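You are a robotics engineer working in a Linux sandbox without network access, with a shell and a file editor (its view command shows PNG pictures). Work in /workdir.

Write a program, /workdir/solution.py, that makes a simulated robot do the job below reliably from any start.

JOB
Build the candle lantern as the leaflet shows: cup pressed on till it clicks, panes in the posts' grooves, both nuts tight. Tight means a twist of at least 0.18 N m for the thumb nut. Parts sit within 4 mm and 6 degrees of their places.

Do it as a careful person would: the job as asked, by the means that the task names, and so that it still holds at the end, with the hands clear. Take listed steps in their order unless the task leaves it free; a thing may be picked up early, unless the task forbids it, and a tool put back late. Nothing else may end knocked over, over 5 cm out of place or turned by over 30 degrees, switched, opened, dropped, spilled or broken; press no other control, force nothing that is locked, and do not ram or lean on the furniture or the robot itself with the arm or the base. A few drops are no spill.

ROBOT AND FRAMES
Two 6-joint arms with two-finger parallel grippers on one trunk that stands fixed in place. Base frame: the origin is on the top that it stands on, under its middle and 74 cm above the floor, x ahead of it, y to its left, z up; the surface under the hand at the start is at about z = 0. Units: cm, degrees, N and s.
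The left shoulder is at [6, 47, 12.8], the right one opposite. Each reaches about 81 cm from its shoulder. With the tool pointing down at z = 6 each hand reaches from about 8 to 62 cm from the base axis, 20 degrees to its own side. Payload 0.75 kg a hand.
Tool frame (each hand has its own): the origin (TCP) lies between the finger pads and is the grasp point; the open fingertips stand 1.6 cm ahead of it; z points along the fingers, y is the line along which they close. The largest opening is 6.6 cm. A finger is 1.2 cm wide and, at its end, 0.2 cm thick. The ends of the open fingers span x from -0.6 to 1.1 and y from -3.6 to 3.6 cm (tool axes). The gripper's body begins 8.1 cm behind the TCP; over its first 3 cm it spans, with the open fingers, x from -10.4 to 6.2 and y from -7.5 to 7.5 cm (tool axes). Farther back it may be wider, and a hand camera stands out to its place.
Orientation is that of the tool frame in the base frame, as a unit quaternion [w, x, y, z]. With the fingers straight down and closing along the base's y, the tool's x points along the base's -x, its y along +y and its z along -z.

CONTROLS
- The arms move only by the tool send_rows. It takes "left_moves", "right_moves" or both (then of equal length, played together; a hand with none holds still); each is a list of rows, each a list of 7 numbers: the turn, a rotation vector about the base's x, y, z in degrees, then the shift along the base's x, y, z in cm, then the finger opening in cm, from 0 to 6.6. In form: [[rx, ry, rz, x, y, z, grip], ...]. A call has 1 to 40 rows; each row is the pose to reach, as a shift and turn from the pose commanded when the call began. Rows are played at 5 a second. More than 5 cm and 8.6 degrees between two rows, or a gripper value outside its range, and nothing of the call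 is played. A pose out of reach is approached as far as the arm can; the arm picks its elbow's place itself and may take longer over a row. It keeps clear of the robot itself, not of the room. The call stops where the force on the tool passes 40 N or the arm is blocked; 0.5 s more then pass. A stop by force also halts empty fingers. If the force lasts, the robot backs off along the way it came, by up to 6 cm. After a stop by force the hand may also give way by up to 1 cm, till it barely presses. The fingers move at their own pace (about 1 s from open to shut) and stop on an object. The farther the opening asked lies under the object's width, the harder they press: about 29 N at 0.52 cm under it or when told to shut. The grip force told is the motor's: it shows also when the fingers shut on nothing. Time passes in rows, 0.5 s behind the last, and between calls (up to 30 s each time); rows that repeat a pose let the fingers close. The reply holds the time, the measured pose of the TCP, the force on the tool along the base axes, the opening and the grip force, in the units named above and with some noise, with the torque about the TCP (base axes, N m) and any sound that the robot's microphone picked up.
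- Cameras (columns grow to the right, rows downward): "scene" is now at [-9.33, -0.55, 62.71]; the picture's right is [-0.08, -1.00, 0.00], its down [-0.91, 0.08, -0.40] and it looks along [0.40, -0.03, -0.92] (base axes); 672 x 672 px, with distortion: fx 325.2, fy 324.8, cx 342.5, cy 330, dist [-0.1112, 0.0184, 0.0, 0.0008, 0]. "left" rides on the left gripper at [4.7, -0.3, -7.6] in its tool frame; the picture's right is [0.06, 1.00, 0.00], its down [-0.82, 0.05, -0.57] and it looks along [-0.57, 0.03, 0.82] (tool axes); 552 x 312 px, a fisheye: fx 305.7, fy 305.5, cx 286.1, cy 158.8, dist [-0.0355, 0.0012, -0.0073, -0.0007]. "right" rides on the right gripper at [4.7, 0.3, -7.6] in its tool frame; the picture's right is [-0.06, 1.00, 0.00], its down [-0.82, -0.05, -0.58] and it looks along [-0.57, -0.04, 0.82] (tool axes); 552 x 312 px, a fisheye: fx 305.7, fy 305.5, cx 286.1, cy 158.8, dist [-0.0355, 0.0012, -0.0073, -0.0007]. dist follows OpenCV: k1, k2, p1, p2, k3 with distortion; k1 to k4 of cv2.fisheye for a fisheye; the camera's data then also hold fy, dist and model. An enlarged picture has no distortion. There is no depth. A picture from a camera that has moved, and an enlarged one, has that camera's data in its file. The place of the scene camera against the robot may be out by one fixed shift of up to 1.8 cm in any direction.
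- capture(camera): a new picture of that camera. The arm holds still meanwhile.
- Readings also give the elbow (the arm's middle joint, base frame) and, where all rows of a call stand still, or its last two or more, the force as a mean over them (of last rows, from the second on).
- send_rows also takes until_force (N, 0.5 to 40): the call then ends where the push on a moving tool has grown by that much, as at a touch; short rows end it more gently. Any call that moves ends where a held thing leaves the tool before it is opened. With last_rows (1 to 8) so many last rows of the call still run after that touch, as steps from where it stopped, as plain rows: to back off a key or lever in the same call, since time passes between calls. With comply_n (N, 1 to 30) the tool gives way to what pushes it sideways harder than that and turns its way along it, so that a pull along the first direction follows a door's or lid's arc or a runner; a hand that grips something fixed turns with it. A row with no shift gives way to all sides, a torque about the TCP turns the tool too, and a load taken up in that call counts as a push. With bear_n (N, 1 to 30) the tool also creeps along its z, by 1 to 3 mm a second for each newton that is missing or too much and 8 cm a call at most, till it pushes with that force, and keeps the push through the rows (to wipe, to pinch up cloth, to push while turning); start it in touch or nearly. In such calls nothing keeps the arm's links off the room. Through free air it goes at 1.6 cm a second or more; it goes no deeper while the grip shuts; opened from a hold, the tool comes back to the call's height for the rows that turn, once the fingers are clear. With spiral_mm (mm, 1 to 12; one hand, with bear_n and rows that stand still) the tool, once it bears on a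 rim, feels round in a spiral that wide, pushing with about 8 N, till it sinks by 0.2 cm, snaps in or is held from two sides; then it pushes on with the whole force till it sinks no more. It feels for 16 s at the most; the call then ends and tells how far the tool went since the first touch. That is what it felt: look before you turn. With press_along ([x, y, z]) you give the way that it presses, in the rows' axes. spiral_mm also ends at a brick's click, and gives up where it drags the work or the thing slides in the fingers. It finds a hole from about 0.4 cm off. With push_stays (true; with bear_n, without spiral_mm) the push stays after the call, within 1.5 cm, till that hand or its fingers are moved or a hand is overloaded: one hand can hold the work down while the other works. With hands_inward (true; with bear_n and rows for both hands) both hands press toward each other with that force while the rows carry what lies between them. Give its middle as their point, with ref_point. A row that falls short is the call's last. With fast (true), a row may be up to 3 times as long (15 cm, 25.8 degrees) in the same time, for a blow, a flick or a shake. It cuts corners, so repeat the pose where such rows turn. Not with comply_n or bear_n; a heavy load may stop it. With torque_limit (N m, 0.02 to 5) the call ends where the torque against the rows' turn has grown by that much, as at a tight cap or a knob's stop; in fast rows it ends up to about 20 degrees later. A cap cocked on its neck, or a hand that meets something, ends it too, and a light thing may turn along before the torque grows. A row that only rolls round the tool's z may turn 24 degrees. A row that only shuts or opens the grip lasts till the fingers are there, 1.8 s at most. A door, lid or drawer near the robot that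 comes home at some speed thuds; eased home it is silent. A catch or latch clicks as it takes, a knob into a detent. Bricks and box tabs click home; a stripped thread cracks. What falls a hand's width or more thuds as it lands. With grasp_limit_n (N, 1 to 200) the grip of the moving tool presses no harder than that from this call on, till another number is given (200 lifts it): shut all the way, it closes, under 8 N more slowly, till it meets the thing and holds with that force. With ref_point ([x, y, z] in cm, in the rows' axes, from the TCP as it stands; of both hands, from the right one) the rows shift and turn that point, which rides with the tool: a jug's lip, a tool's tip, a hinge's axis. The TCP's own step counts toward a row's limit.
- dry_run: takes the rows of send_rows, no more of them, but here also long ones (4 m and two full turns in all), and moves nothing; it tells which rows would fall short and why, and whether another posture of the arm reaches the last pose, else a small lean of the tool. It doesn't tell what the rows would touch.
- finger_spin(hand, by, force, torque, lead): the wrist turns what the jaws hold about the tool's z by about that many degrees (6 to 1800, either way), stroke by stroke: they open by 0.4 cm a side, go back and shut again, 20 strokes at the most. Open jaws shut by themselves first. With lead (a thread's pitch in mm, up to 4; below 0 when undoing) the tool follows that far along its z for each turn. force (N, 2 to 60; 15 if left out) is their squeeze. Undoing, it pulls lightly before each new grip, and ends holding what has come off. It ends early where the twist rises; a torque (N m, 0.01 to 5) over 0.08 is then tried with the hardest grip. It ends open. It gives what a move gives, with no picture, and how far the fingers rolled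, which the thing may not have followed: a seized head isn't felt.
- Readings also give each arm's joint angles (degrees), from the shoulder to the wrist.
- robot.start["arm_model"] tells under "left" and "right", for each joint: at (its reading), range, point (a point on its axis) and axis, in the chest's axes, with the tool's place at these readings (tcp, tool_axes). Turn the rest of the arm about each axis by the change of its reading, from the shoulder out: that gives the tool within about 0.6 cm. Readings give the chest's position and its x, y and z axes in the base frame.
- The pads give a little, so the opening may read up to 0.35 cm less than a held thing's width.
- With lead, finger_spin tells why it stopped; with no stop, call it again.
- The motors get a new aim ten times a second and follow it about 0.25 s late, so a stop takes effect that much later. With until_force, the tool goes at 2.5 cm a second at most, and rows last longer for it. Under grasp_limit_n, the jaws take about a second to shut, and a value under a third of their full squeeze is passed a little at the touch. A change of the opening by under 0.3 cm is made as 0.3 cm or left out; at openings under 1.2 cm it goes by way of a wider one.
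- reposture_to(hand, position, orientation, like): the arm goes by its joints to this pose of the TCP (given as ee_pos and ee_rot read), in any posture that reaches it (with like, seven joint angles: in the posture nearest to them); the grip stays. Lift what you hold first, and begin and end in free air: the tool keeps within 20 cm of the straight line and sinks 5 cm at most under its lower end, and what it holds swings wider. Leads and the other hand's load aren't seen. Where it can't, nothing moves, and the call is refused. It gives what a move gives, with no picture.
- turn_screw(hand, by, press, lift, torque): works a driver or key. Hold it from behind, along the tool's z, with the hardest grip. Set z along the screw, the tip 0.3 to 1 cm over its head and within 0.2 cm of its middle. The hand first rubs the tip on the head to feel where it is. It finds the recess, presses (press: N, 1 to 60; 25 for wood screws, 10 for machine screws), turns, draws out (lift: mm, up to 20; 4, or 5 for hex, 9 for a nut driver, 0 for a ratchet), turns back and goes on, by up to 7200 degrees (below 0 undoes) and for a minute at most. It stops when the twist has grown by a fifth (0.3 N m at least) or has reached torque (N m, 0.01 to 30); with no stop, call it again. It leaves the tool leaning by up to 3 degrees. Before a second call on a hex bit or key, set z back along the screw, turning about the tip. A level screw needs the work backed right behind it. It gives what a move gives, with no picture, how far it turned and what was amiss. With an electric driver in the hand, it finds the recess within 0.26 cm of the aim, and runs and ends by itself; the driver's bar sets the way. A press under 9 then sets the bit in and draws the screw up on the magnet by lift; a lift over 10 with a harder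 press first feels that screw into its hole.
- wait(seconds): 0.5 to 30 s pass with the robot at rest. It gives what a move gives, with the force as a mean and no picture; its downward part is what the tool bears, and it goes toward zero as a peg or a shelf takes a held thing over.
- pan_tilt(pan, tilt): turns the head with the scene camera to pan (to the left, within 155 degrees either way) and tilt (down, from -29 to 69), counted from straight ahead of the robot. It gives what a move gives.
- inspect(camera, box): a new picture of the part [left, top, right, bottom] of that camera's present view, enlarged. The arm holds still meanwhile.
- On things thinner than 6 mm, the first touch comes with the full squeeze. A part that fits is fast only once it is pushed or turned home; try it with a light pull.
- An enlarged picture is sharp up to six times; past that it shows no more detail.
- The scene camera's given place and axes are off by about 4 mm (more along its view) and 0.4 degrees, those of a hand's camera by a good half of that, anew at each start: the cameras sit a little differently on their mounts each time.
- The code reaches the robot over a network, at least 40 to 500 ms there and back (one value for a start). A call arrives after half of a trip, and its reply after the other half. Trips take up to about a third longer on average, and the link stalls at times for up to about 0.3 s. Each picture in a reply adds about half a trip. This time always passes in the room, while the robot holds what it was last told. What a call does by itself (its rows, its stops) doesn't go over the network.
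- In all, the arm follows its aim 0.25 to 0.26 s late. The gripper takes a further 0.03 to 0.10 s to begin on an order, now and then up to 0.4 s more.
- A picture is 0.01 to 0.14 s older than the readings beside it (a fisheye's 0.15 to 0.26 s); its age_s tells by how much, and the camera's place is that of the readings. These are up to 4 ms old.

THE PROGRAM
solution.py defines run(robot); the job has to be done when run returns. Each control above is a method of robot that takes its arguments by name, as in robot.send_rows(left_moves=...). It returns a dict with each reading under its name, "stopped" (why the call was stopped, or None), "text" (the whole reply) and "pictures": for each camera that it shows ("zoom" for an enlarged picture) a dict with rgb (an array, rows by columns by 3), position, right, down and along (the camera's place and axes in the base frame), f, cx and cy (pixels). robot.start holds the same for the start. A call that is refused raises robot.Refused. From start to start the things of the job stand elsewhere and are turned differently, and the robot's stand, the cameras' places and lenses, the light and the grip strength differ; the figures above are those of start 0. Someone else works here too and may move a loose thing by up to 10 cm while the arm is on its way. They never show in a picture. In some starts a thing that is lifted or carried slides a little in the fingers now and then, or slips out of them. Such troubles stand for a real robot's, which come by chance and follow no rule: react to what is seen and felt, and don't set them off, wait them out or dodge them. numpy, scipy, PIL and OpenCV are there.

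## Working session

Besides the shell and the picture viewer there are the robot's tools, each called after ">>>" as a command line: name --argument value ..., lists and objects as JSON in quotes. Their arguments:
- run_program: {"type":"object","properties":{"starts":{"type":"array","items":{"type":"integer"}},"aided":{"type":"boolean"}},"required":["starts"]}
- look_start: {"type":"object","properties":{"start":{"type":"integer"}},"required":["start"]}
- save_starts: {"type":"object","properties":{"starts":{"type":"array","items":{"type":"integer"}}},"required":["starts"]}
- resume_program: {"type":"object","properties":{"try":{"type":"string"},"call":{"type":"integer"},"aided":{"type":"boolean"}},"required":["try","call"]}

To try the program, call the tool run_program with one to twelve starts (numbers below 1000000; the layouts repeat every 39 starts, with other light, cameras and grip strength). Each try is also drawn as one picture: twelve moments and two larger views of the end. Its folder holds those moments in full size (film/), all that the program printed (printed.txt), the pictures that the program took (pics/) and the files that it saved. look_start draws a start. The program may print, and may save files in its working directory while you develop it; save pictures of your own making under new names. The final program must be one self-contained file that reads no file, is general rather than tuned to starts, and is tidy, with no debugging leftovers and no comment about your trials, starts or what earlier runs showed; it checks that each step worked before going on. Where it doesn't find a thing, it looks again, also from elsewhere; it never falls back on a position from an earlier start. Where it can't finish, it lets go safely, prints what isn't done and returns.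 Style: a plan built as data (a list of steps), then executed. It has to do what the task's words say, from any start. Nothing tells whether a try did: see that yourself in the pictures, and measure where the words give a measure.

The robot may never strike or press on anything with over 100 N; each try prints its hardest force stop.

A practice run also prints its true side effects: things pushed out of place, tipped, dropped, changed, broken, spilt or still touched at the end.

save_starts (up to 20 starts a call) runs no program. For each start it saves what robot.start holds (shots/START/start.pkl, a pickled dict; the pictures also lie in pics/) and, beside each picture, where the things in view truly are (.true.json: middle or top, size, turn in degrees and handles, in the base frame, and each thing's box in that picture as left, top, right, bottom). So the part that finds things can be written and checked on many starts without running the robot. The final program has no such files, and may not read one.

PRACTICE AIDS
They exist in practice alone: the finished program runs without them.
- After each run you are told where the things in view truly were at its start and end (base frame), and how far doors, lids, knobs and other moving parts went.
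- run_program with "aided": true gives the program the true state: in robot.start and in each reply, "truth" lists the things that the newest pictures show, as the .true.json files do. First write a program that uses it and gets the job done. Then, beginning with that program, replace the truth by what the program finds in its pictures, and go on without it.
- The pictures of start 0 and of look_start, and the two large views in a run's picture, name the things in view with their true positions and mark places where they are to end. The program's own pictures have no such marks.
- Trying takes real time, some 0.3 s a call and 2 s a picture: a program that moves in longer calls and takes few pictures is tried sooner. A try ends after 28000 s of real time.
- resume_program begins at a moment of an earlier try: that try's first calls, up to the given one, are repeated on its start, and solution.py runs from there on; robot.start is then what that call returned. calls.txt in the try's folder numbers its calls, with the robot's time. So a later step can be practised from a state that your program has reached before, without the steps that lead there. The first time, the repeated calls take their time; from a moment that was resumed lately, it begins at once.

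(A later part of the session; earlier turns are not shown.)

View /workdir/o.jpg

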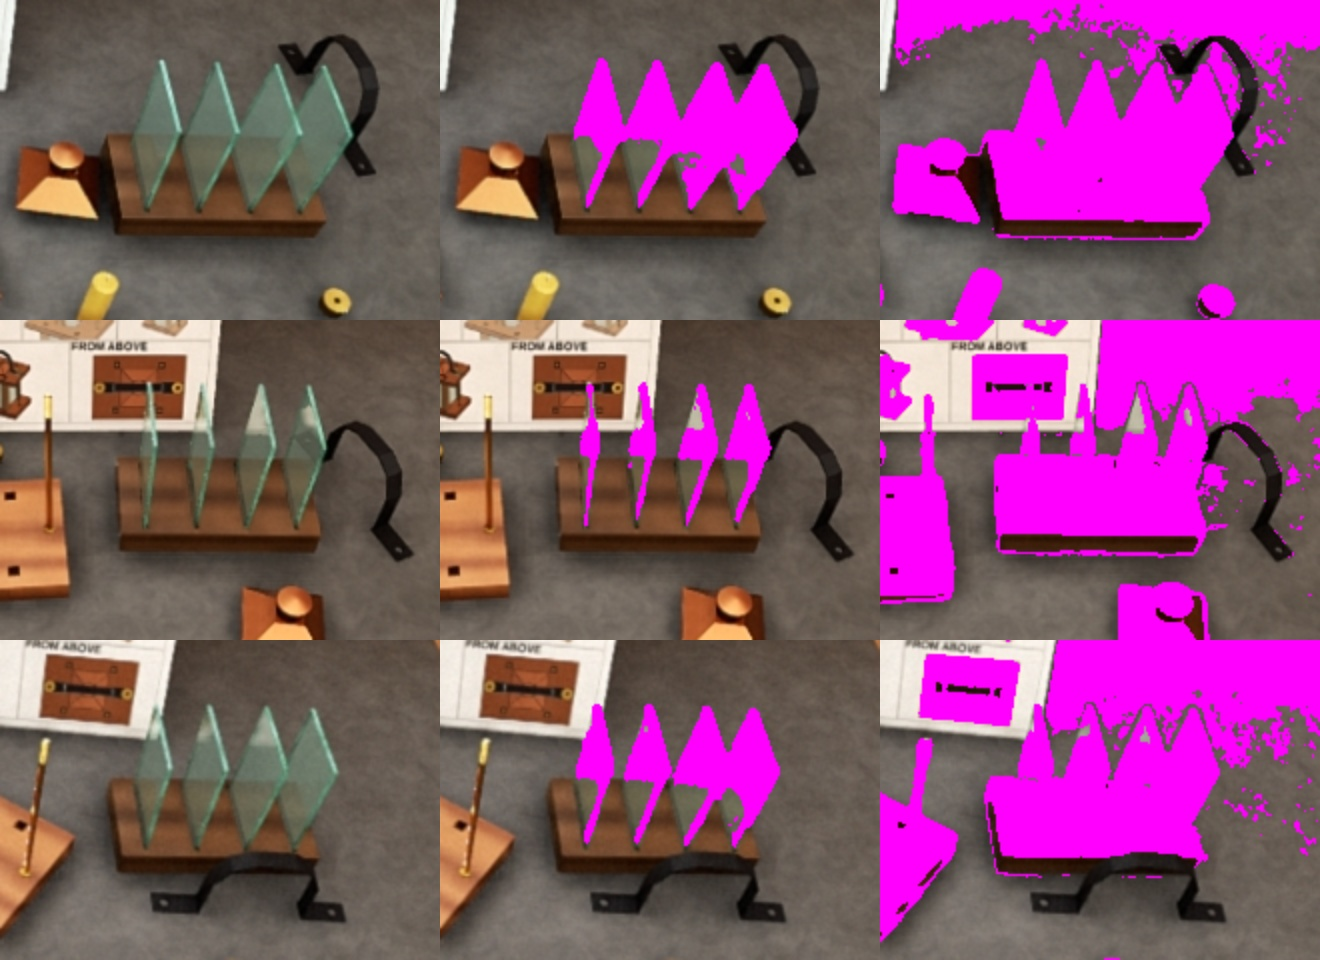

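```bash
cd /workdir && ls && wc -l src/*.py && cat src/h_sight.py
```

```text
__pycache__
build.py
cal5.pkl
cal5left.pkl
cal5right.pkl
dev.py
dry.py
dry_0.txt
dry_1.txt
dry_2.txt
dry_a.txt
dry_b.txt
dryall.sh
e1.py
e2.py
edit1.py
explib.py
final.py
harness.py
head.txt
kin0.py
layouts.json
mont.py
o.jpg
o1.txt
o2.txt
ov.py
parfit.py
pics
plot.py
runs
shots
sol_dev.py
sol_drop.py
solution.py
src
src_bak1
src_bak2
src_bak3
src_bak4
src_bak5
src_bak6
src_bak7
src_old
start0
t1.py
t10.py
t11.py
t12.py
t13.py
t14.py
t15.py
t16.py
t17.py
t18.py
t19.py
t2.py
t20.py
t21.py
t22.py
t23.py
t24.py
t25.py
t26.py
t27.py
t28.py
t29.py
t3.py
t30.py
t31.py
t32.py
t33.py
t4.py
t40.py
t41.py
t42.py
t43.py
t44.py
t45.py
t46.py
t47.py
t48.py
t49.py
t5.py
t50.py
t6.py
t7.py
t8.py
t9.py
tab.py
tr.py
tt.py
upgrade.py
v1.py
v2.py
x1.py
x_pane.py
    87 src/a_geom.py
   155 src/b_shape.py
   218 src/c_parts.py
   331 src/d_view.py
   149 src/e_kin.py
   224 src/f_arm.py
   110 src/g_plan.py
   193 src/h_sight.py
   106 src/i_hunt.py
   184 src/j_job.py
   353 src/k_move.py
   515 src/l_build.py
    66 src/l_fallen.py
   240 src/l_flat.py
    62 src/m_plan.py
  2993 total


# ---------------------------------------------------------------- looking

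def on_table(body, shift, turn):
    """A thing that stands flat may be out along the table and about the vertical only."""
    return Loose(body, (shift, shift, 0), (0, 0, 0 if body.kind.round and abs(body.pose[2, 2]) > 0.9 else turn))


def outline_points(bodies):
    return np.vstack([apply(body.pose, body.shape.cloud[::3]) for body in bodies])


class Sight:
    """Takes pictures, and corrects the poses of things, hands and cameras by them."""

    GOOD = 0.5  # the least quality of a fit that is believed

    def __init__(self, rig, things):
        self.rig, self.things = rig, things
        pictures = rig.robot.start["pictures"]
        self.lenses = {name: Lens(pictures[name]) for name in ("scene", "left", "right")}
        self.head = Body("scene camera", None, camera_pose(pictures["scene"]))
        self.table = None

    def view(self, arm=None, points=None):
        """A picture from an arm's camera, or else the scene camera; enlarged around points where they are given."""
        name, camera = (arm.side, arm.camera) if arm else ("scene", self.head)
        if points is None:
            picture = self.rig.robot.capture(camera=name)["pictures"][name]
        else:
            lens = self.lenses[name]
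            pixels = lens.project(apply(inv(camera.pose), points))
            low, high = pixels.min(0), pixels.max(0)
            side = int(np.clip((high - low).max() + 24, lens.size.max() / 6, lens.size.min()))
            corner = np.clip((low + high - side) / 2, 0, lens.size - side).astype(int)
            box = [*corner.tolist(), *(corner + side).tolist()]
            picture = self.rig.robot.inspect(camera=name, box=box)["pictures"]["zoom"]
        if arm:
            arm.stand(arm.linkage.sharpen(arm.joints, camera_pose(picture) @ inv(arm.mount)))
        return View(picture, camera, () if arm else self.rig.bodies())

    def turn_head(self, pan, tilt):
        self.rig.note(self.rig.robot.pan_tilt(pan=pan, tilt=tilt))
        self.head.pose = camera_pose(self.rig.robot.capture(camera="scene")["pictures"]["scene"])

    def screens(self):
        return [thing for thing in self.things if thing.name != "mast"]

    def measure(self, arm, views, bodies, loose, least=GOOD, rest=0.0):
        """Fit bodies to the views, with the arm's hand loose too.

        A fit that is poorer than least for the first body, or than rest for the others, changes nothing and gives None.
        """
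        if arm:
            loose = [Loose(arm.hand, doubt=arm.linkage.expect(arm.joints)), *loose]
        fit = Fit(views, bodies, loose, self.screens()).search()
        if fit.quality(bodies[0]) < least or fit.quality(*bodies[1:]) < rest:
            for item in loose:
                item.undo()
            return None
        if arm:
            root = loose[0].root
            arm.linkage.learn(arm.joints, arm.hand.pose, root @ fit.doubt[:6, :6] @ root.T)
            arm.stand(arm.joints)
        return fit

    def likeliest(self, views, bodies, places, loosen):
        """Of some poses that the first body may have on its parent, take the one that fits best; gives its quality."""
        part, ranked = bodies[0], []
        for part.local in places:
            ranked.append((Fit(views, bodies, [loosen()], self.screens()).search(600, 2).quality(), part.local))
        quality, part.local = max(ranked, key=lambda item: item[0])
        return quality

    def find_fingers(self, arm, views):
        """Correct the place of a hand's camera by where it sees the open fingers."""
        fingers = Body("fingers", finger_outline(), parent=arm.hand)
        arm.camera.local = arm.mount
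        return Fit(views, [fingers], [Loose(arm.camera, 0.2, 0.25)]).search().quality()

    def find_table(self, view):
        """Note the table's outline, and the leaflet that stands on it."""
        rims = [view.on_level(patch, 0)[:, :2] for patch in view.patches(view.tint("grey", self.things))]
        rims = [rim for rim in rims if np.all(np.abs(np.median(rim, 0) - (40, 0)) < (32, 62))]
        if not rims:
            raise Trouble("the table is not to be seen")
        self.table = ConvexHull(np.vstack(rims)).equations
        for sheet in view.patches(view.tint("white", self.things))[:1]:
            corners = sheet[np.argmax(sheet @ np.transpose(CORNERS), 0)]
            site = least_squares(lambda site: (view.project(apply(flat(*site), LEAFLET)) - corners).ravel(),
                                 (60, 10, 0), loss="soft_l1").x
            self.things.append(Body("leaflet", leaflet_shape(), flat(*site)))

    def over_table(self, places, margin=0.0):
        return np.all(places[..., :2] @ self.table[:, :2].T + self.table[:, 2] < -margin, -1)

    def guesses(self, view, bodies, lean, count=14):
        """Poses at which a part, at a lean and with its load, fills a patch of its colour that is not accounted for."""
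        kind, stock = bodies[0].kind, [body for body in bodies[1:] if body.rack]
        filling = np.vstack([kind.shape.filling, *[apply(body.local, body.shape.filling[:16]) for body in stock]])
        covered, tint = view.cover(self.things), view.tint(kind.tint, self.things)
        free = tint & ~covered
        fill = np.where(covered, 0.3, tint)
        period, stance = 360 if lean % 180 else kind.period, kind.resting(rot(lean * X))
        yaws = [0] if period == 15 else np.arange(-period / 2, period / 2, 15 if lean else 6)
        cloud = apply(stance, kind.shape.cloud)[:, :2]
        middle, half = (cloud.max(0) + cloud.min(0)) / 2, np.ptp(cloud, axis=0) / 2
        step = np.clip(half.max() / 6, 0.5, 2.0) * (0.5 if kind is STRAP else 1)
        places = np.mgrid[-12:72:step, -70:70:step, 0:1].reshape(3, -1).T
        places = places[view.shows(places) & self.over_table(places, 2.0)]
        rim = oblong(*half + 0.9, 0.8, *middle)
        rim = np.concatenate(np.linspace(rim, np.roll(rim, 1, 0), 6, endpoint=False))
        found = []
        for yaw in yaws:
            inner, outer = apply(flat(0, 0, yaw) @ stance, filling), apply(flat(0, 0, yaw), rim)
            likely = places[view.read(free, places[:, None] + inner[:6]).sum(1) > 1]
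            in_front = 0.1 + ((likely - view.camera.place)[:, :2] @ outer[:, :2].T < 0)
            scores = (view.read(fill, likely[:, None] + inner).mean(1)
                      - np.sum(view.read(free, likely[:, None] + outer) * in_front, 1) / in_front.sum(1))
            found += [(scores[k], *likely[k, :2], yaw) for k in np.argsort(-scores)[:300] if scores[k] > 0.45]
        frames, standing = [], [thing for thing in self.things if isinstance(thing, Part)]
        for score, x, y, yaw in sorted(found, reverse=True):
            frame = flat(x, y, yaw)
            if any(length((x, y) - other[:2, 3]) < 2.2 and abs(wrap(yaw - yaw_of(other), period)) < 15 + lean / 9
                   for _, other in frames):
                continue
            if (self.over_table(apply(frame, oblong(*half, 0, *middle))).all()
                    and all(gap(kind.shape, frame @ stance, thing.shape, thing.pose) > -1.0 for thing in standing)):
                frames.append((score, frame))
                if len(frames) == count:
                    break
        return [(score, frame @ stance) for score, frame in frames]

    def find(self, arm, view, bodies, leans):
        """Look in a view for a part and what rides on it; a small one is made sure of in an enlarged picture."""
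        part, before, found = bodies[0], bodies[0].pose, []
        for lean in leans:
            ranked = []
            for score, frame in self.guesses(view, bodies, lean):
                turns = 0 if lean else round((yaw_of(before) - yaw_of(frame)) / part.kind.period)
                part.pose = frame @ flat(0, 0, turns * part.kind.period)
                quality = Fit([view], bodies, [on_table(part, 0.8, 3 + lean / 15)], self.screens()).search(800, 2).quality()
                if quality > 0.42:
                    log(part.name, lean, round(score, 2), round(quality, 2), part.place[:2], yaw_of(part.pose).round())
                    ranked.append((quality + score / 2, part.pose))
                if quality > 0.8:
                    break
            for _, part.pose in sorted(ranked, key=lambda item: -item[0])[:4 if lean % 180 else 2]:
                if part.kind.stock:
                    pitch = part.kind.stock[1][1][:3, 3] - part.kind.stock[0][1][:3, 3]
                    places = [part.pose @ pose(slots * pitch) for slots in (0, -1, 1, -2, 2)]
                    self.likeliest([view], bodies, places, lambda: on_table(part, 0.4, 1.5))
                if part.kind in LARGE:
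                    return True
                close = self.view(arm, outline_points(bodies))
                quality = Fit([close], bodies, [on_table(part, 0.4, 1.5 + lean / 15)], self.screens()).search().quality()
                log('   close', part.name, lean, round(quality, 2), part.place[:2])
                if quality > self.GOOD:
                    found.append((quality, part.pose))
                if quality > 0.8:
                    break
        part.pose = max(found, key=lambda item: item[0], default=(0, before))[1]
        return bool(found)

    def still_there(self, view, bodies):
        """Whether a view bears out a part where it stood, or hides it."""
        loose = on_table(bodies[0], 0.3, 1.0)
        fit = Fit([view], bodies, [loose], self.screens()).search(500, 2)
        shown = np.mean(view.shows(outline_points(bodies), set(self.screens()) - set(bodies)))
        log('still', bodies[0].name, round(fit.quality(), 2), round(shown, 2), loose.strain()[:2] * 0.3)
        if shown < 0.5 or length(loose.strain()) < 1:
            loose.undo()
        return shown < 0.5 or fit.quality() > 0.45

    def find_head(self, anchors):
        """Correct the scene camera's height and lean by how the large things stand on the table."""
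        views = [self.view(None, outline_points([anchor])) for anchor in anchors]
        for _ in range(3):
            loose = [Loose(self.head, (0, 0, 0.8), (0.5, 0.5, 0)), *[on_table(anchor, 1, 1) for anchor in anchors]]
            fit = Fit(views, anchors, loose, self.screens()).refine((6, 4, 3, 2, 1.5, 1))
        return fit.quality()

    def find_grooves(self, view, post):
        """Of a post's four ways round, take the one whose grooves the picture shows; gives whether that is news."""
        first, shown = post.local, []
        for turn in range(0, 360, 90):
            post.local = first @ flat(0, 0, turn)
            fit = Fit([view], [post], [Loose(post, 0.05, 0.5)], self.screens()).refine((2, 1.5, 1))
            shown.append(fit.support[post] - 0.35 * fit.seen[post])
        post.local = first @ flat(0, 0, 90 * np.argmax(shown))
        log('grooves', np.array(shown), yaw_of(post.pose))
        return np.argmax(shown) > 0
```

```bash
cd /workdir && cat t49.py t48.py t50.py && cat src/d_view.py
```

```text
from t48 import *
dev.log=lambda *a:None; cv2.setNumThreads(1)
seen=set(); runs=[]
for r in sorted(glob.glob('runs/06[123]_*'))[::-1]:
    r=os.path.basename(r) if 0 else r.split('/')[-1]
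    if r[4:] not in seen and glob.glob('runs/%s/state_5.pkl'%r) and glob.glob('runs/%s/truth.txt'%r): seen.add(r[4:]); runs.append(r)
for r in runs[int(sys.argv[1])::2]:
    b,v=setup(r); t0=time.time(); b.look_for(None,v,*LARGE)
    T=json.loads(open('runs/%s/truth.txt'%r).readline())[1]; out=[]
    for p,name in zip(b.kit[:4],('top frame','lantern base','corner post','glass pane')):
        c=np.mean([t[1] for t in T if t[0]==name],0)
        q=Fit([v],b.family(p),[on_table(p,0.01,0.01)],b.sight.screens()).refine((1,)).quality() if p in b.things else 0
        out.append('%s %.2f'%((p.place-c)[:2].round(1),q))
    P(r,*out,'%.1fs'%(time.time()-t0),flush=True)
import harness as H, dev, builtins
from dev import *
P=builtins.print
def first_scene(run):
    return pic_of(run,6)
def setup(run):
    b,plan,k=H.load(None,'%s/state_5.pkl'%run)
    p=filepic(first_scene(run)); v=View(p,b.sight.head,b.rig.bodies()); b.sight.find_table(v)
    return b,v
if __name__=='__main__':
    b,v=setup('063_start148')
    b.look_for(None,v,TOP_FRAME,BASE,POST_RACK)
    for s,f in b.sight.guesses(v,PANE_RACK,0,30): P(round(s,2),fmt(f))
    t=v.tint('glassy',b.things); im=v.rgb.copy(); im2=im.copy(); im2[t]=(255,0,255)
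    x,y=v.project(np.array([41,-35,5.])).astype(int)
    mont([cv2.resize(i[y-90:y+90,x-110:x+110],None,fx=3,fy=3) for i in (im,im2)],2,'o.jpg')
    P([t for t in json.loads(open('runs/063_start148/truth.txt').readline())[1] if 'pane' in t[0]])
from t48 import *
dev.log=lambda *a:None
ims=[]
for r,site in (('063_start148',(42.2,-32.4)),('063_start143',None),('062_start108',None)):
    b,v=setup(r); b.look_for(None,v,TOP_FRAME,BASE,POST_RACK); bodies=b.family(b.pane_rack)
    P([(round(s,2),fmt(f)[:22]) for s,f in b.sight.guesses(v,bodies,0,8)])
    if not site: b.look_for(None,v,PANE_RACK); site=b.pane_rack.place[:2]
    table = np.mgrid[4:56:1.5, -42:43:1.5, 0:1].reshape(3, -1).T; table = table[v.shows(table, b.things)]
    light = cv2.GaussianBlur(v.rgb.astype(np.float32), (0, 0), 0.7) / (np.median(v.read(v.rgb, table),0)+1) + 0.05
    x,y=v.project(np.array([*site,5.])).astype(int)
    for t in (None,light[...,1]>1.07*light[...,0],(light.max(2)>1.1*light.min(2))&(light.mean(2)>0.45)):
        im=v.rgb.copy()
        if t is not None: im[t]=(255,0,255)
        ims.append(cv2.resize(im[y-80:y+80,x-110:x+110],None,fx=2,fy=2))
mont(ims,3,'o.jpg')


# ---------------------------------------------------------------- pictures

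def camera_pose(picture):
    axes = np.array([picture["right"], picture["down"], picture["along"]], float).T
    return pose(picture["position"], Rotation.from_matrix(axes).as_matrix())


class Lens:
    def __init__(self, picture):
        self.focal = np.array([picture["f"], picture.get("fy", picture["f"])])
        self.centre = np.array([picture["cx"], picture["cy"]])
        self.size = np.array(picture["rgb"].shape[1::-1])
        self.model = picture.get("model")
        self.dist = np.asarray(picture.get("dist", np.zeros(5)), float)

    def project(self, points):
        """Pixels of points given in the camera's frame."""
        plane = points[..., :2] / np.maximum(points[..., 2:], 1e-3)
        k = self.dist
        if self.model == "fisheye":
            radius = np.maximum(length(plane), 1e-9)[..., None]
            a = np.minimum(np.arctan(radius), 1.3)
            plane = plane / radius * a * (1 + k[0] * a**2 + k[1] * a**4 + k[2] * a**6 + k[3] * a**8)
        elif self.model:
            plane = plane.clip(-3, 3)
            x, y = plane[..., 0], plane[..., 1]
            r2 = x * x + y * y
            gain = 1 + k[0] * r2 + k[1] * r2**2 + k[4] * r2**3
            plane = np.stack([x * gain + 2 * k[2] * x * y + k[3] * (r2 + 2 * x * x),
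                              y * gain + 2 * k[3] * x * y + k[2] * (r2 + 2 * y * y)], -1)
        return plane * self.focal + self.centre - PIXEL_CENTRE

    def rays(self, pixels):
        """Directions, in the camera's frame, of pixels."""
        pixels = np.asarray(pixels, float).reshape(-1, 1, 2) + PIXEL_CENTRE
        matrix = np.array([[self.focal[0], 0, self.centre[0]], [0, self.focal[1], self.centre[1]], [0, 0, 1]])
        undo = cv2.fisheye.undistortPoints if self.model == "fisheye" else cv2.undistortPoints
        plane = undo(pixels, matrix, self.dist).reshape(-1, 2)
        return unit(np.c_[plane, np.ones(len(plane))])


PIXEL_CENTRE = 0.5


class View:
    """A picture, and the camera (a Body) that took it; movers are bodies that may have gone on when it is used."""

    def __init__(self, picture, camera, movers=()):
        self.rgb, self.lens, self.camera = picture["rgb"], Lens(picture), camera
        self.frozen = {body: Body(body.name, body.shape, body.pose) for body in movers}
        light = cv2.GaussianBlur(np.sqrt(self.rgb.astype(np.float32) + 12) * 16, (0, 0), 0.8)
        self.slopes = [cv2.Sobel(light, cv2.CV_32F, *order, ksize=3) / 8 for order in ((1, 0), (0, 1))]
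        self._maps = {}

    def project(self, points):
        return self.lens.project(apply(inv(self.camera.pose), points))

    def inside(self, pixels, margin=3):
        return np.all((pixels > margin) & (pixels < self.lens.size - 1 - margin), -1)

    def on_level(self, pixels, z):
        """Where the pixels' rays meet the level z."""
        eye = self.camera.pose
        rays = self.lens.rays(pixels) @ eye[:3, :3].T
        return eye[:3, 3] + rays * ((z - eye[2, 3]) / np.minimum(rays[:, 2], -1e-3))[:, None]

    def read(self, layer, points):
        """What a layer as large as the picture holds at the points' pixels."""
        pixels = np.rint(self.project(points)).astype(int).clip(0, self.lens.size - 1)
        return layer[pixels[..., 1], pixels[..., 0]]

    def shows(self, points, screens=()):
        shown = self.inside(self.project(points)) & (apply(inv(self.camera.pose), points)[:, 2] > 2)
        shown[shown] = ~self.hidden(points[shown], screens)
        return shown

    def cover(self, bodies, glass=False):
        """The pixels that the bodies fill."""
        layer = np.zeros(self.rgb.shape[:2], np.uint8)
        for body in map(self.frozen.get, bodies, bodies):
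            for corners in () if body.shape.clear and not glass else body.shape.corners:
                points = apply(inv(self.camera.pose) @ body.pose, corners)
                pixels = self.lens.project(points[points[:, 2] > 0.2 * length(points)])
                if len(pixels) > 2:
                    cv2.fillConvexPoly(layer, cv2.convexHull(np.rint(pixels).astype(np.int32)), 1)
        return cv2.dilate(layer, np.ones((3, 3), np.uint8)) > 0

    def tint(self, name, screens):
        """The pixels of a colour, judged against the grey of the table."""
        table = np.mgrid[4:56:1.5, -42:43:1.5, 0:1].reshape(3, -1).T
        table = table[self.shows(table, screens)]
        grey = np.median(self.read(self.rgb, table) if len(table) > 10 else self.rgb.reshape(-1, 3), 0) + 1
        light = cv2.GaussianBlur(self.rgb.astype(np.float32), (0, 0), 0.7) / grey + 0.05
        warm, dark = light[..., 0] > 1.45 * light[..., 2], light.mean(2) < 0.6
        green = light[..., 1] > 1.07 * light[..., 0]
        return {"warm": warm, "black": dark & ~warm, "white": light.min(2) > 1.4,
                "grey": (light.max(2) < 1.18 * light.min(2)) & ~dark & (light.min(2) < 1.6),
                "green": green, "glassy": green | (light[..., 0] > 1.2 * light[..., 2])}[name]

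    def patches(self, layer):
        """The pixels around each large patch of a layer, the largest first."""
        layer = cv2.morphologyEx(layer.astype(np.uint8), cv2.MORPH_CLOSE, np.ones((3, 3), np.uint8))
        layer = cv2.morphologyEx(layer, cv2.MORPH_OPEN, np.ones((7, 7), np.uint8))
        outlines = sorted(cv2.findContours(layer, cv2.RETR_EXTERNAL, cv2.CHAIN_APPROX_NONE)[0], key=cv2.contourArea)
        return [outline[:, 0] for outline in outlines[::-1] if cv2.contourArea(outline) > 2500]

    def hidden(self, points, bodies):
        hidden = np.zeros(len(points), bool)
        for body in map(self.frozen.get, bodies, bodies):
            back = inv(body.pose)
            hidden |= body.shape.hides(apply(back, points), apply(back, self.camera.place))
        return hidden

    def samples(self, body, screens, spacing=5.0):
        """Points along the body's visible edges: place and direction (its own frame) and weight."""
        edges, frame = body.shape.edges, body.pose
        eye = apply(inv(frame), self.camera.place)
        facing = [np.sum(unit(eye - edges[:, :3]) * edges[:, k:k + 3], 1) for k in (6, 9)]
        edges = edges[np.where(edges[:, 12] > 0, facing[0] * facing[1] < 0, np.maximum(*facing) > 0.03)]
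        span = length(self.project(apply(frame, edges[:, :3])) - self.project(apply(frame, edges[:, 3:6])))
        counts = np.clip(np.rint(span / spacing), 1, 40).astype(int)
        index = np.repeat(np.arange(len(edges)), counts)
        share = (np.arange(len(index)) - np.repeat(np.cumsum(counts) - counts, counts) + 1.0) / (counts[index] + 1)
        along = (edges[:, 3:6] - edges[:, :3])[index]
        points = edges[index, :3] + along * share[:, None]
        weights = edges[index, 13] * np.minimum(span / counts / spacing, 1.0)[index]
        keep = self.shows(apply(frame, points), {body, *screens})
        return points[keep], unit(along[keep]), weights[keep]

    def normals(self, points, directions):
        """Pixels of edge points, and the direction across the edge there."""
        pixels = self.project(points)
        along = unit(self.project(points + 0.02 * directions) - pixels)
        return pixels, np.stack([-along[..., 1], along[..., 0]], -1)

    def profiles(self, pixels, normals, reach):
        """Strength of edges that run the right way, sampled across each edge point."""
        steps = np.arange(-reach, reach + 1, dtype=np.float32)
        along = np.c_[normals[:, 1], -normals[:, 0]]
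        total = [0, 0]
        for side in (-1.5, 0, 1.5):
            grid = ((pixels + side * along)[:, None] + steps[None, :, None] * normals[:, None]).astype(np.float32)
            total = [t + cv2.remap(s, grid, None, cv2.INTER_LINEAR) / 3 for t, s in zip(total, self.slopes)]
        across, lengthwise = [length(total[0] * n[:, None, :1] + total[1] * n[:, None, 1:]) for n in (normals, along)]
        return np.sqrt(np.maximum(across**2 - lengthwise**2, 0))

    def edge_maps(self, blur):
        """For eight directions, how near each pixel is to an edge of that direction (0 to 1)."""
        if blur not in self._maps:
            maps = []
            for angle in np.arange(8) * np.pi / 8:
                c, s = float(np.cos(angle)), float(np.sin(angle))
                across = (c * self.slopes[0] + s * self.slopes[1])**2
                lengthwise = (c * self.slopes[1] - s * self.slopes[0])**2
                strength = np.sqrt(np.maximum(across.sum(2) - 3 * lengthwise.sum(2), 0))
                strength = strength**2 / (strength**2 + EDGE_LEVEL**2)
                wide = cv2.dilate(strength, np.ones((2 * (blur // 2) + 1,) * 2, np.uint8))
                maps.append(np.pad(cv2.GaussianBlur(wide, (0, 0), 0.3 + blur / 2), 1))
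            self._maps[blur] = np.array(maps)
        return self._maps[blur]

    def edge_scores(self, pixels, normals, blur):
        bins = np.rint(np.arctan2(normals[..., 1], normals[..., 0]) * 8 / np.pi).astype(int) % 8
        cells = (np.rint(pixels) + 1).clip(0, self.lens.size + 1).astype(int)
        return self.edge_maps(blur)[bins, cells[..., 1], cells[..., 0]]


EDGE_LEVEL = 4.0


# ---------------------------------------------------------------- fitting shapes to pictures

class Loose:
    """A body whose pose a fit may change, with how far (cm, degrees) about its pivot it is likely to be out."""

    def __init__(self, body, shift=0.0, turn=0.0, pivot=(0, 0, 0), axes=np.eye(3), doubt=None):
        self.body, self.pivot = body, pose(pivot)
        spread = np.r_[np.ones(3) * shift, np.ones(3) * turn].clip(1e-4)
        self.root = np.kron(np.eye(2), axes) * spread if doubt is None else np.linalg.cholesky(doubt)
        self.first = body.local.copy()

    def frame(self):
        return self.body.pose @ self.pivot

    def step(self, amount):
        self.body.pose = moved(self.frame(), self.root @ amount) @ inv(self.pivot)

    def strain(self):
        """How far it has gone, in units of the likely error."""
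        first = self.first if self.body.parent is None else self.body.parent.pose @ self.first
        return np.linalg.solve(self.root, offset(self.frame(), first @ self.pivot))

    def undo(self):
        self.body.local = self.first.copy()


class Trace:
    """The edge points of one body in one view."""

    def __init__(self, view, body, screens, spacing=5.0):
        self.view, self.body = view, body
        self.points, self.directions, self.weights = view.samples(body, screens, spacing)

    def locate(self):
        frame = self.body.pose
        self.world = apply(frame, self.points)
        self.pixels, self.normals = self.view.normals(self.world, self.directions @ frame[:3, :3].T)

    def flow(self, loose):
        """Pixel motion of each point for each unit of each loose body's error."""
        eye = inv(self.view.camera.pose)
        local = apply(eye, self.world)
        jacobian = np.stack([self.view.lens.project(local + 0.01 * axis) - self.pixels for axis in eye[:3, :3].T], -1)
        blocks = []
        for item in loose:
            sign = int(self.body.rides_on(item.body)) - int(self.view.camera.rides_on(item.body))
            lever = np.radians(np.cross((self.world - item.frame()[:3, 3])[:, None], jacobian))
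            blocks.append(sign * 100 * np.concatenate([jacobian, lever], 2) @ item.root)
        return np.concatenate(blocks, 2)

    def match(self, reach, width):
        """For each point: the distance to the likeliest edge across it, and how clear that edge is."""
        strength = self.view.profiles(self.pixels, self.normals, reach + 1)
        left, mid, right = strength[:, :-2], strength[:, 1:-1], strength[:, 2:]
        vertex = 0.5 * (left - right) / np.minimum(left - 2 * mid + right, -1e-6)
        places = np.arange(-reach, reach + 1) + vertex.clip(-1, 1)
        clear = ((mid >= left) & (mid > right)) * mid**2 / (mid**2 + EDGE_LEVEL**2)
        best = np.argmax(clear * mid**0.3 * np.exp(-0.5 * (places / width)**2), 1)
        rows = np.arange(len(best))
        return places[rows, best], clear[rows, best]


class Fit:
    """Moves loose bodies until their shapes' edges lie on the pictures' edges."""

    def __init__(self, views, bodies, loose, screens=()):
        self.views, self.bodies, self.loose = views, bodies, loose
        self.screens = [*bodies, *screens]
        self.support, self.seen, self.doubt = {}, {}, None

    def traces(self, spacing=5.0):
        traces = [Trace(view, body, self.screens, spacing) for view in self.views for body in self.bodies]
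        return [trace for trace in traces if len(trace.points) > 2]

    def state(self):
        return [item.body.local.copy() for item in self.loose]

    def restore(self, state):
        for item, local in zip(self.loose, state):
            item.body.local = local.copy()

    def step(self, amount):
        for k, item in enumerate(self.loose):
            item.step(amount[6 * k:6 * k + 6])

    def refine(self, widths=(4, 3, 2, 1.5, 1, 1), traces=None):
        traces = self.traces() if traces is None else traces
        size = 6 * len(self.loose)
        for width in widths:
            normal, pull = np.eye(size), -np.concatenate([item.strain() for item in self.loose])
            self.support = dict.fromkeys(self.bodies, 0.0)
            self.seen = dict.fromkeys(self.bodies, 1e-6)
            for trace in traces:
                trace.locate()
                miss, clear = trace.match(int(2 * width + 1), width)
                rows = np.einsum("ni,nij->nj", trace.normals, trace.flow(self.loose))
                weight = trace.weights * clear / (1 + (miss / (0.8 * width))**2)**2 / (1.2 * width)**2
                normal += rows.T @ (rows * weight[:, None])
                pull += rows.T @ (miss * weight)
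                self.support[trace.body] += np.sum(trace.weights * clear * np.exp(-0.5 * miss**2))
                self.seen[trace.body] += trace.weights.sum()
            self.doubt = np.linalg.inv(normal)
            self.step(self.doubt @ pull)
        return self

    def quality(self, *bodies):
        """The share of these bodies' expected edges (or of all) that the pictures bear out."""
        bodies = bodies or self.bodies
        return sum(self.support[body] for body in bodies) / sum(self.seen[body] for body in bodies)

    def search(self, tries=3000, keep=5):
        """Try many poses within the likely error, refine the best few, and stay with the best."""
        traces = self.traces(7.0)
        if not traces:
            return self.refine(traces=traces)
        for trace in traces:
            trace.locate()
        start, size = self.state(), 6 * len(self.loose)
        flows = [trace.flow(self.loose) for trace in traces]
        picks = [np.linspace(0, len(t.points) - 1, min(len(t.points), 120)).astype(int) for t in traces]
        total = sum(trace.weights.sum() for trace in traces)

        def score(amounts, blur):
            result = -0.003 * np.sum(amounts**2, 1)
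            for trace, flow, pick in zip(traces, flows, picks):
                pixels = trace.pixels[pick] + (amounts @ flow[pick].reshape(-1, size).T).reshape(len(amounts), -1, 2)
                hits = trace.view.edge_scores(pixels, trace.normals[pick], blur) @ trace.weights[pick]
                result = result + hits * len(trace.points) / len(pick) / total
            return result

        stacked = np.concatenate([flow.reshape(-1, size) for flow in flows])
        power, ways = np.linalg.eigh(2 * stacked.T @ stacked / len(stacked))
        sway = np.sqrt(power.clip(1e-9))
        random = np.random.default_rng(0)
        amounts = np.vstack([np.zeros(size), 1.2 * random.standard_normal((tries, size))])
        blur = int(np.clip(sway.max() / 5, 2, 8))
        scores = score(amounts, blur)
        seeds = []
        for index in np.argsort(-scores):
            if all(length((amounts[index] - seed) @ ways * sway) > 1.5 * blur for seed in seeds):
                seeds.append(amounts[index])
                if len(seeds) == 3 * keep:
                    break
        seeds = np.array(seeds)
        for stride, blur in ((blur, blur), (blur / 2, blur), (2.5, 2), (1.5, 2), (1.0, 2)):
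            jumps = random.standard_normal((len(seeds), 60, size)) * np.minimum(0.5, 0.6 * stride / sway) @ ways.T
            jumps[:, 0] = 0
            trials = seeds[:, None] + jumps
            scores = score(trials.reshape(-1, size), blur).reshape(len(seeds), -1)
            seeds = trials[np.arange(len(seeds)), scores.argmax(1)]
        results = []
        for seed in seeds[np.argsort(-scores.max(1))[:keep]]:
            self.restore(start)
            self.step(seed)
            self.refine((3, 2, 1.5, 1), traces)
            strain = np.concatenate([item.strain() for item in self.loose])
            results.append((self.quality() - 0.003 * strain @ strain, self.state()))
        self.restore(max(results, key=lambda result: result[0])[1])
        return self.refine((2, 1.5, 1, 1))
```

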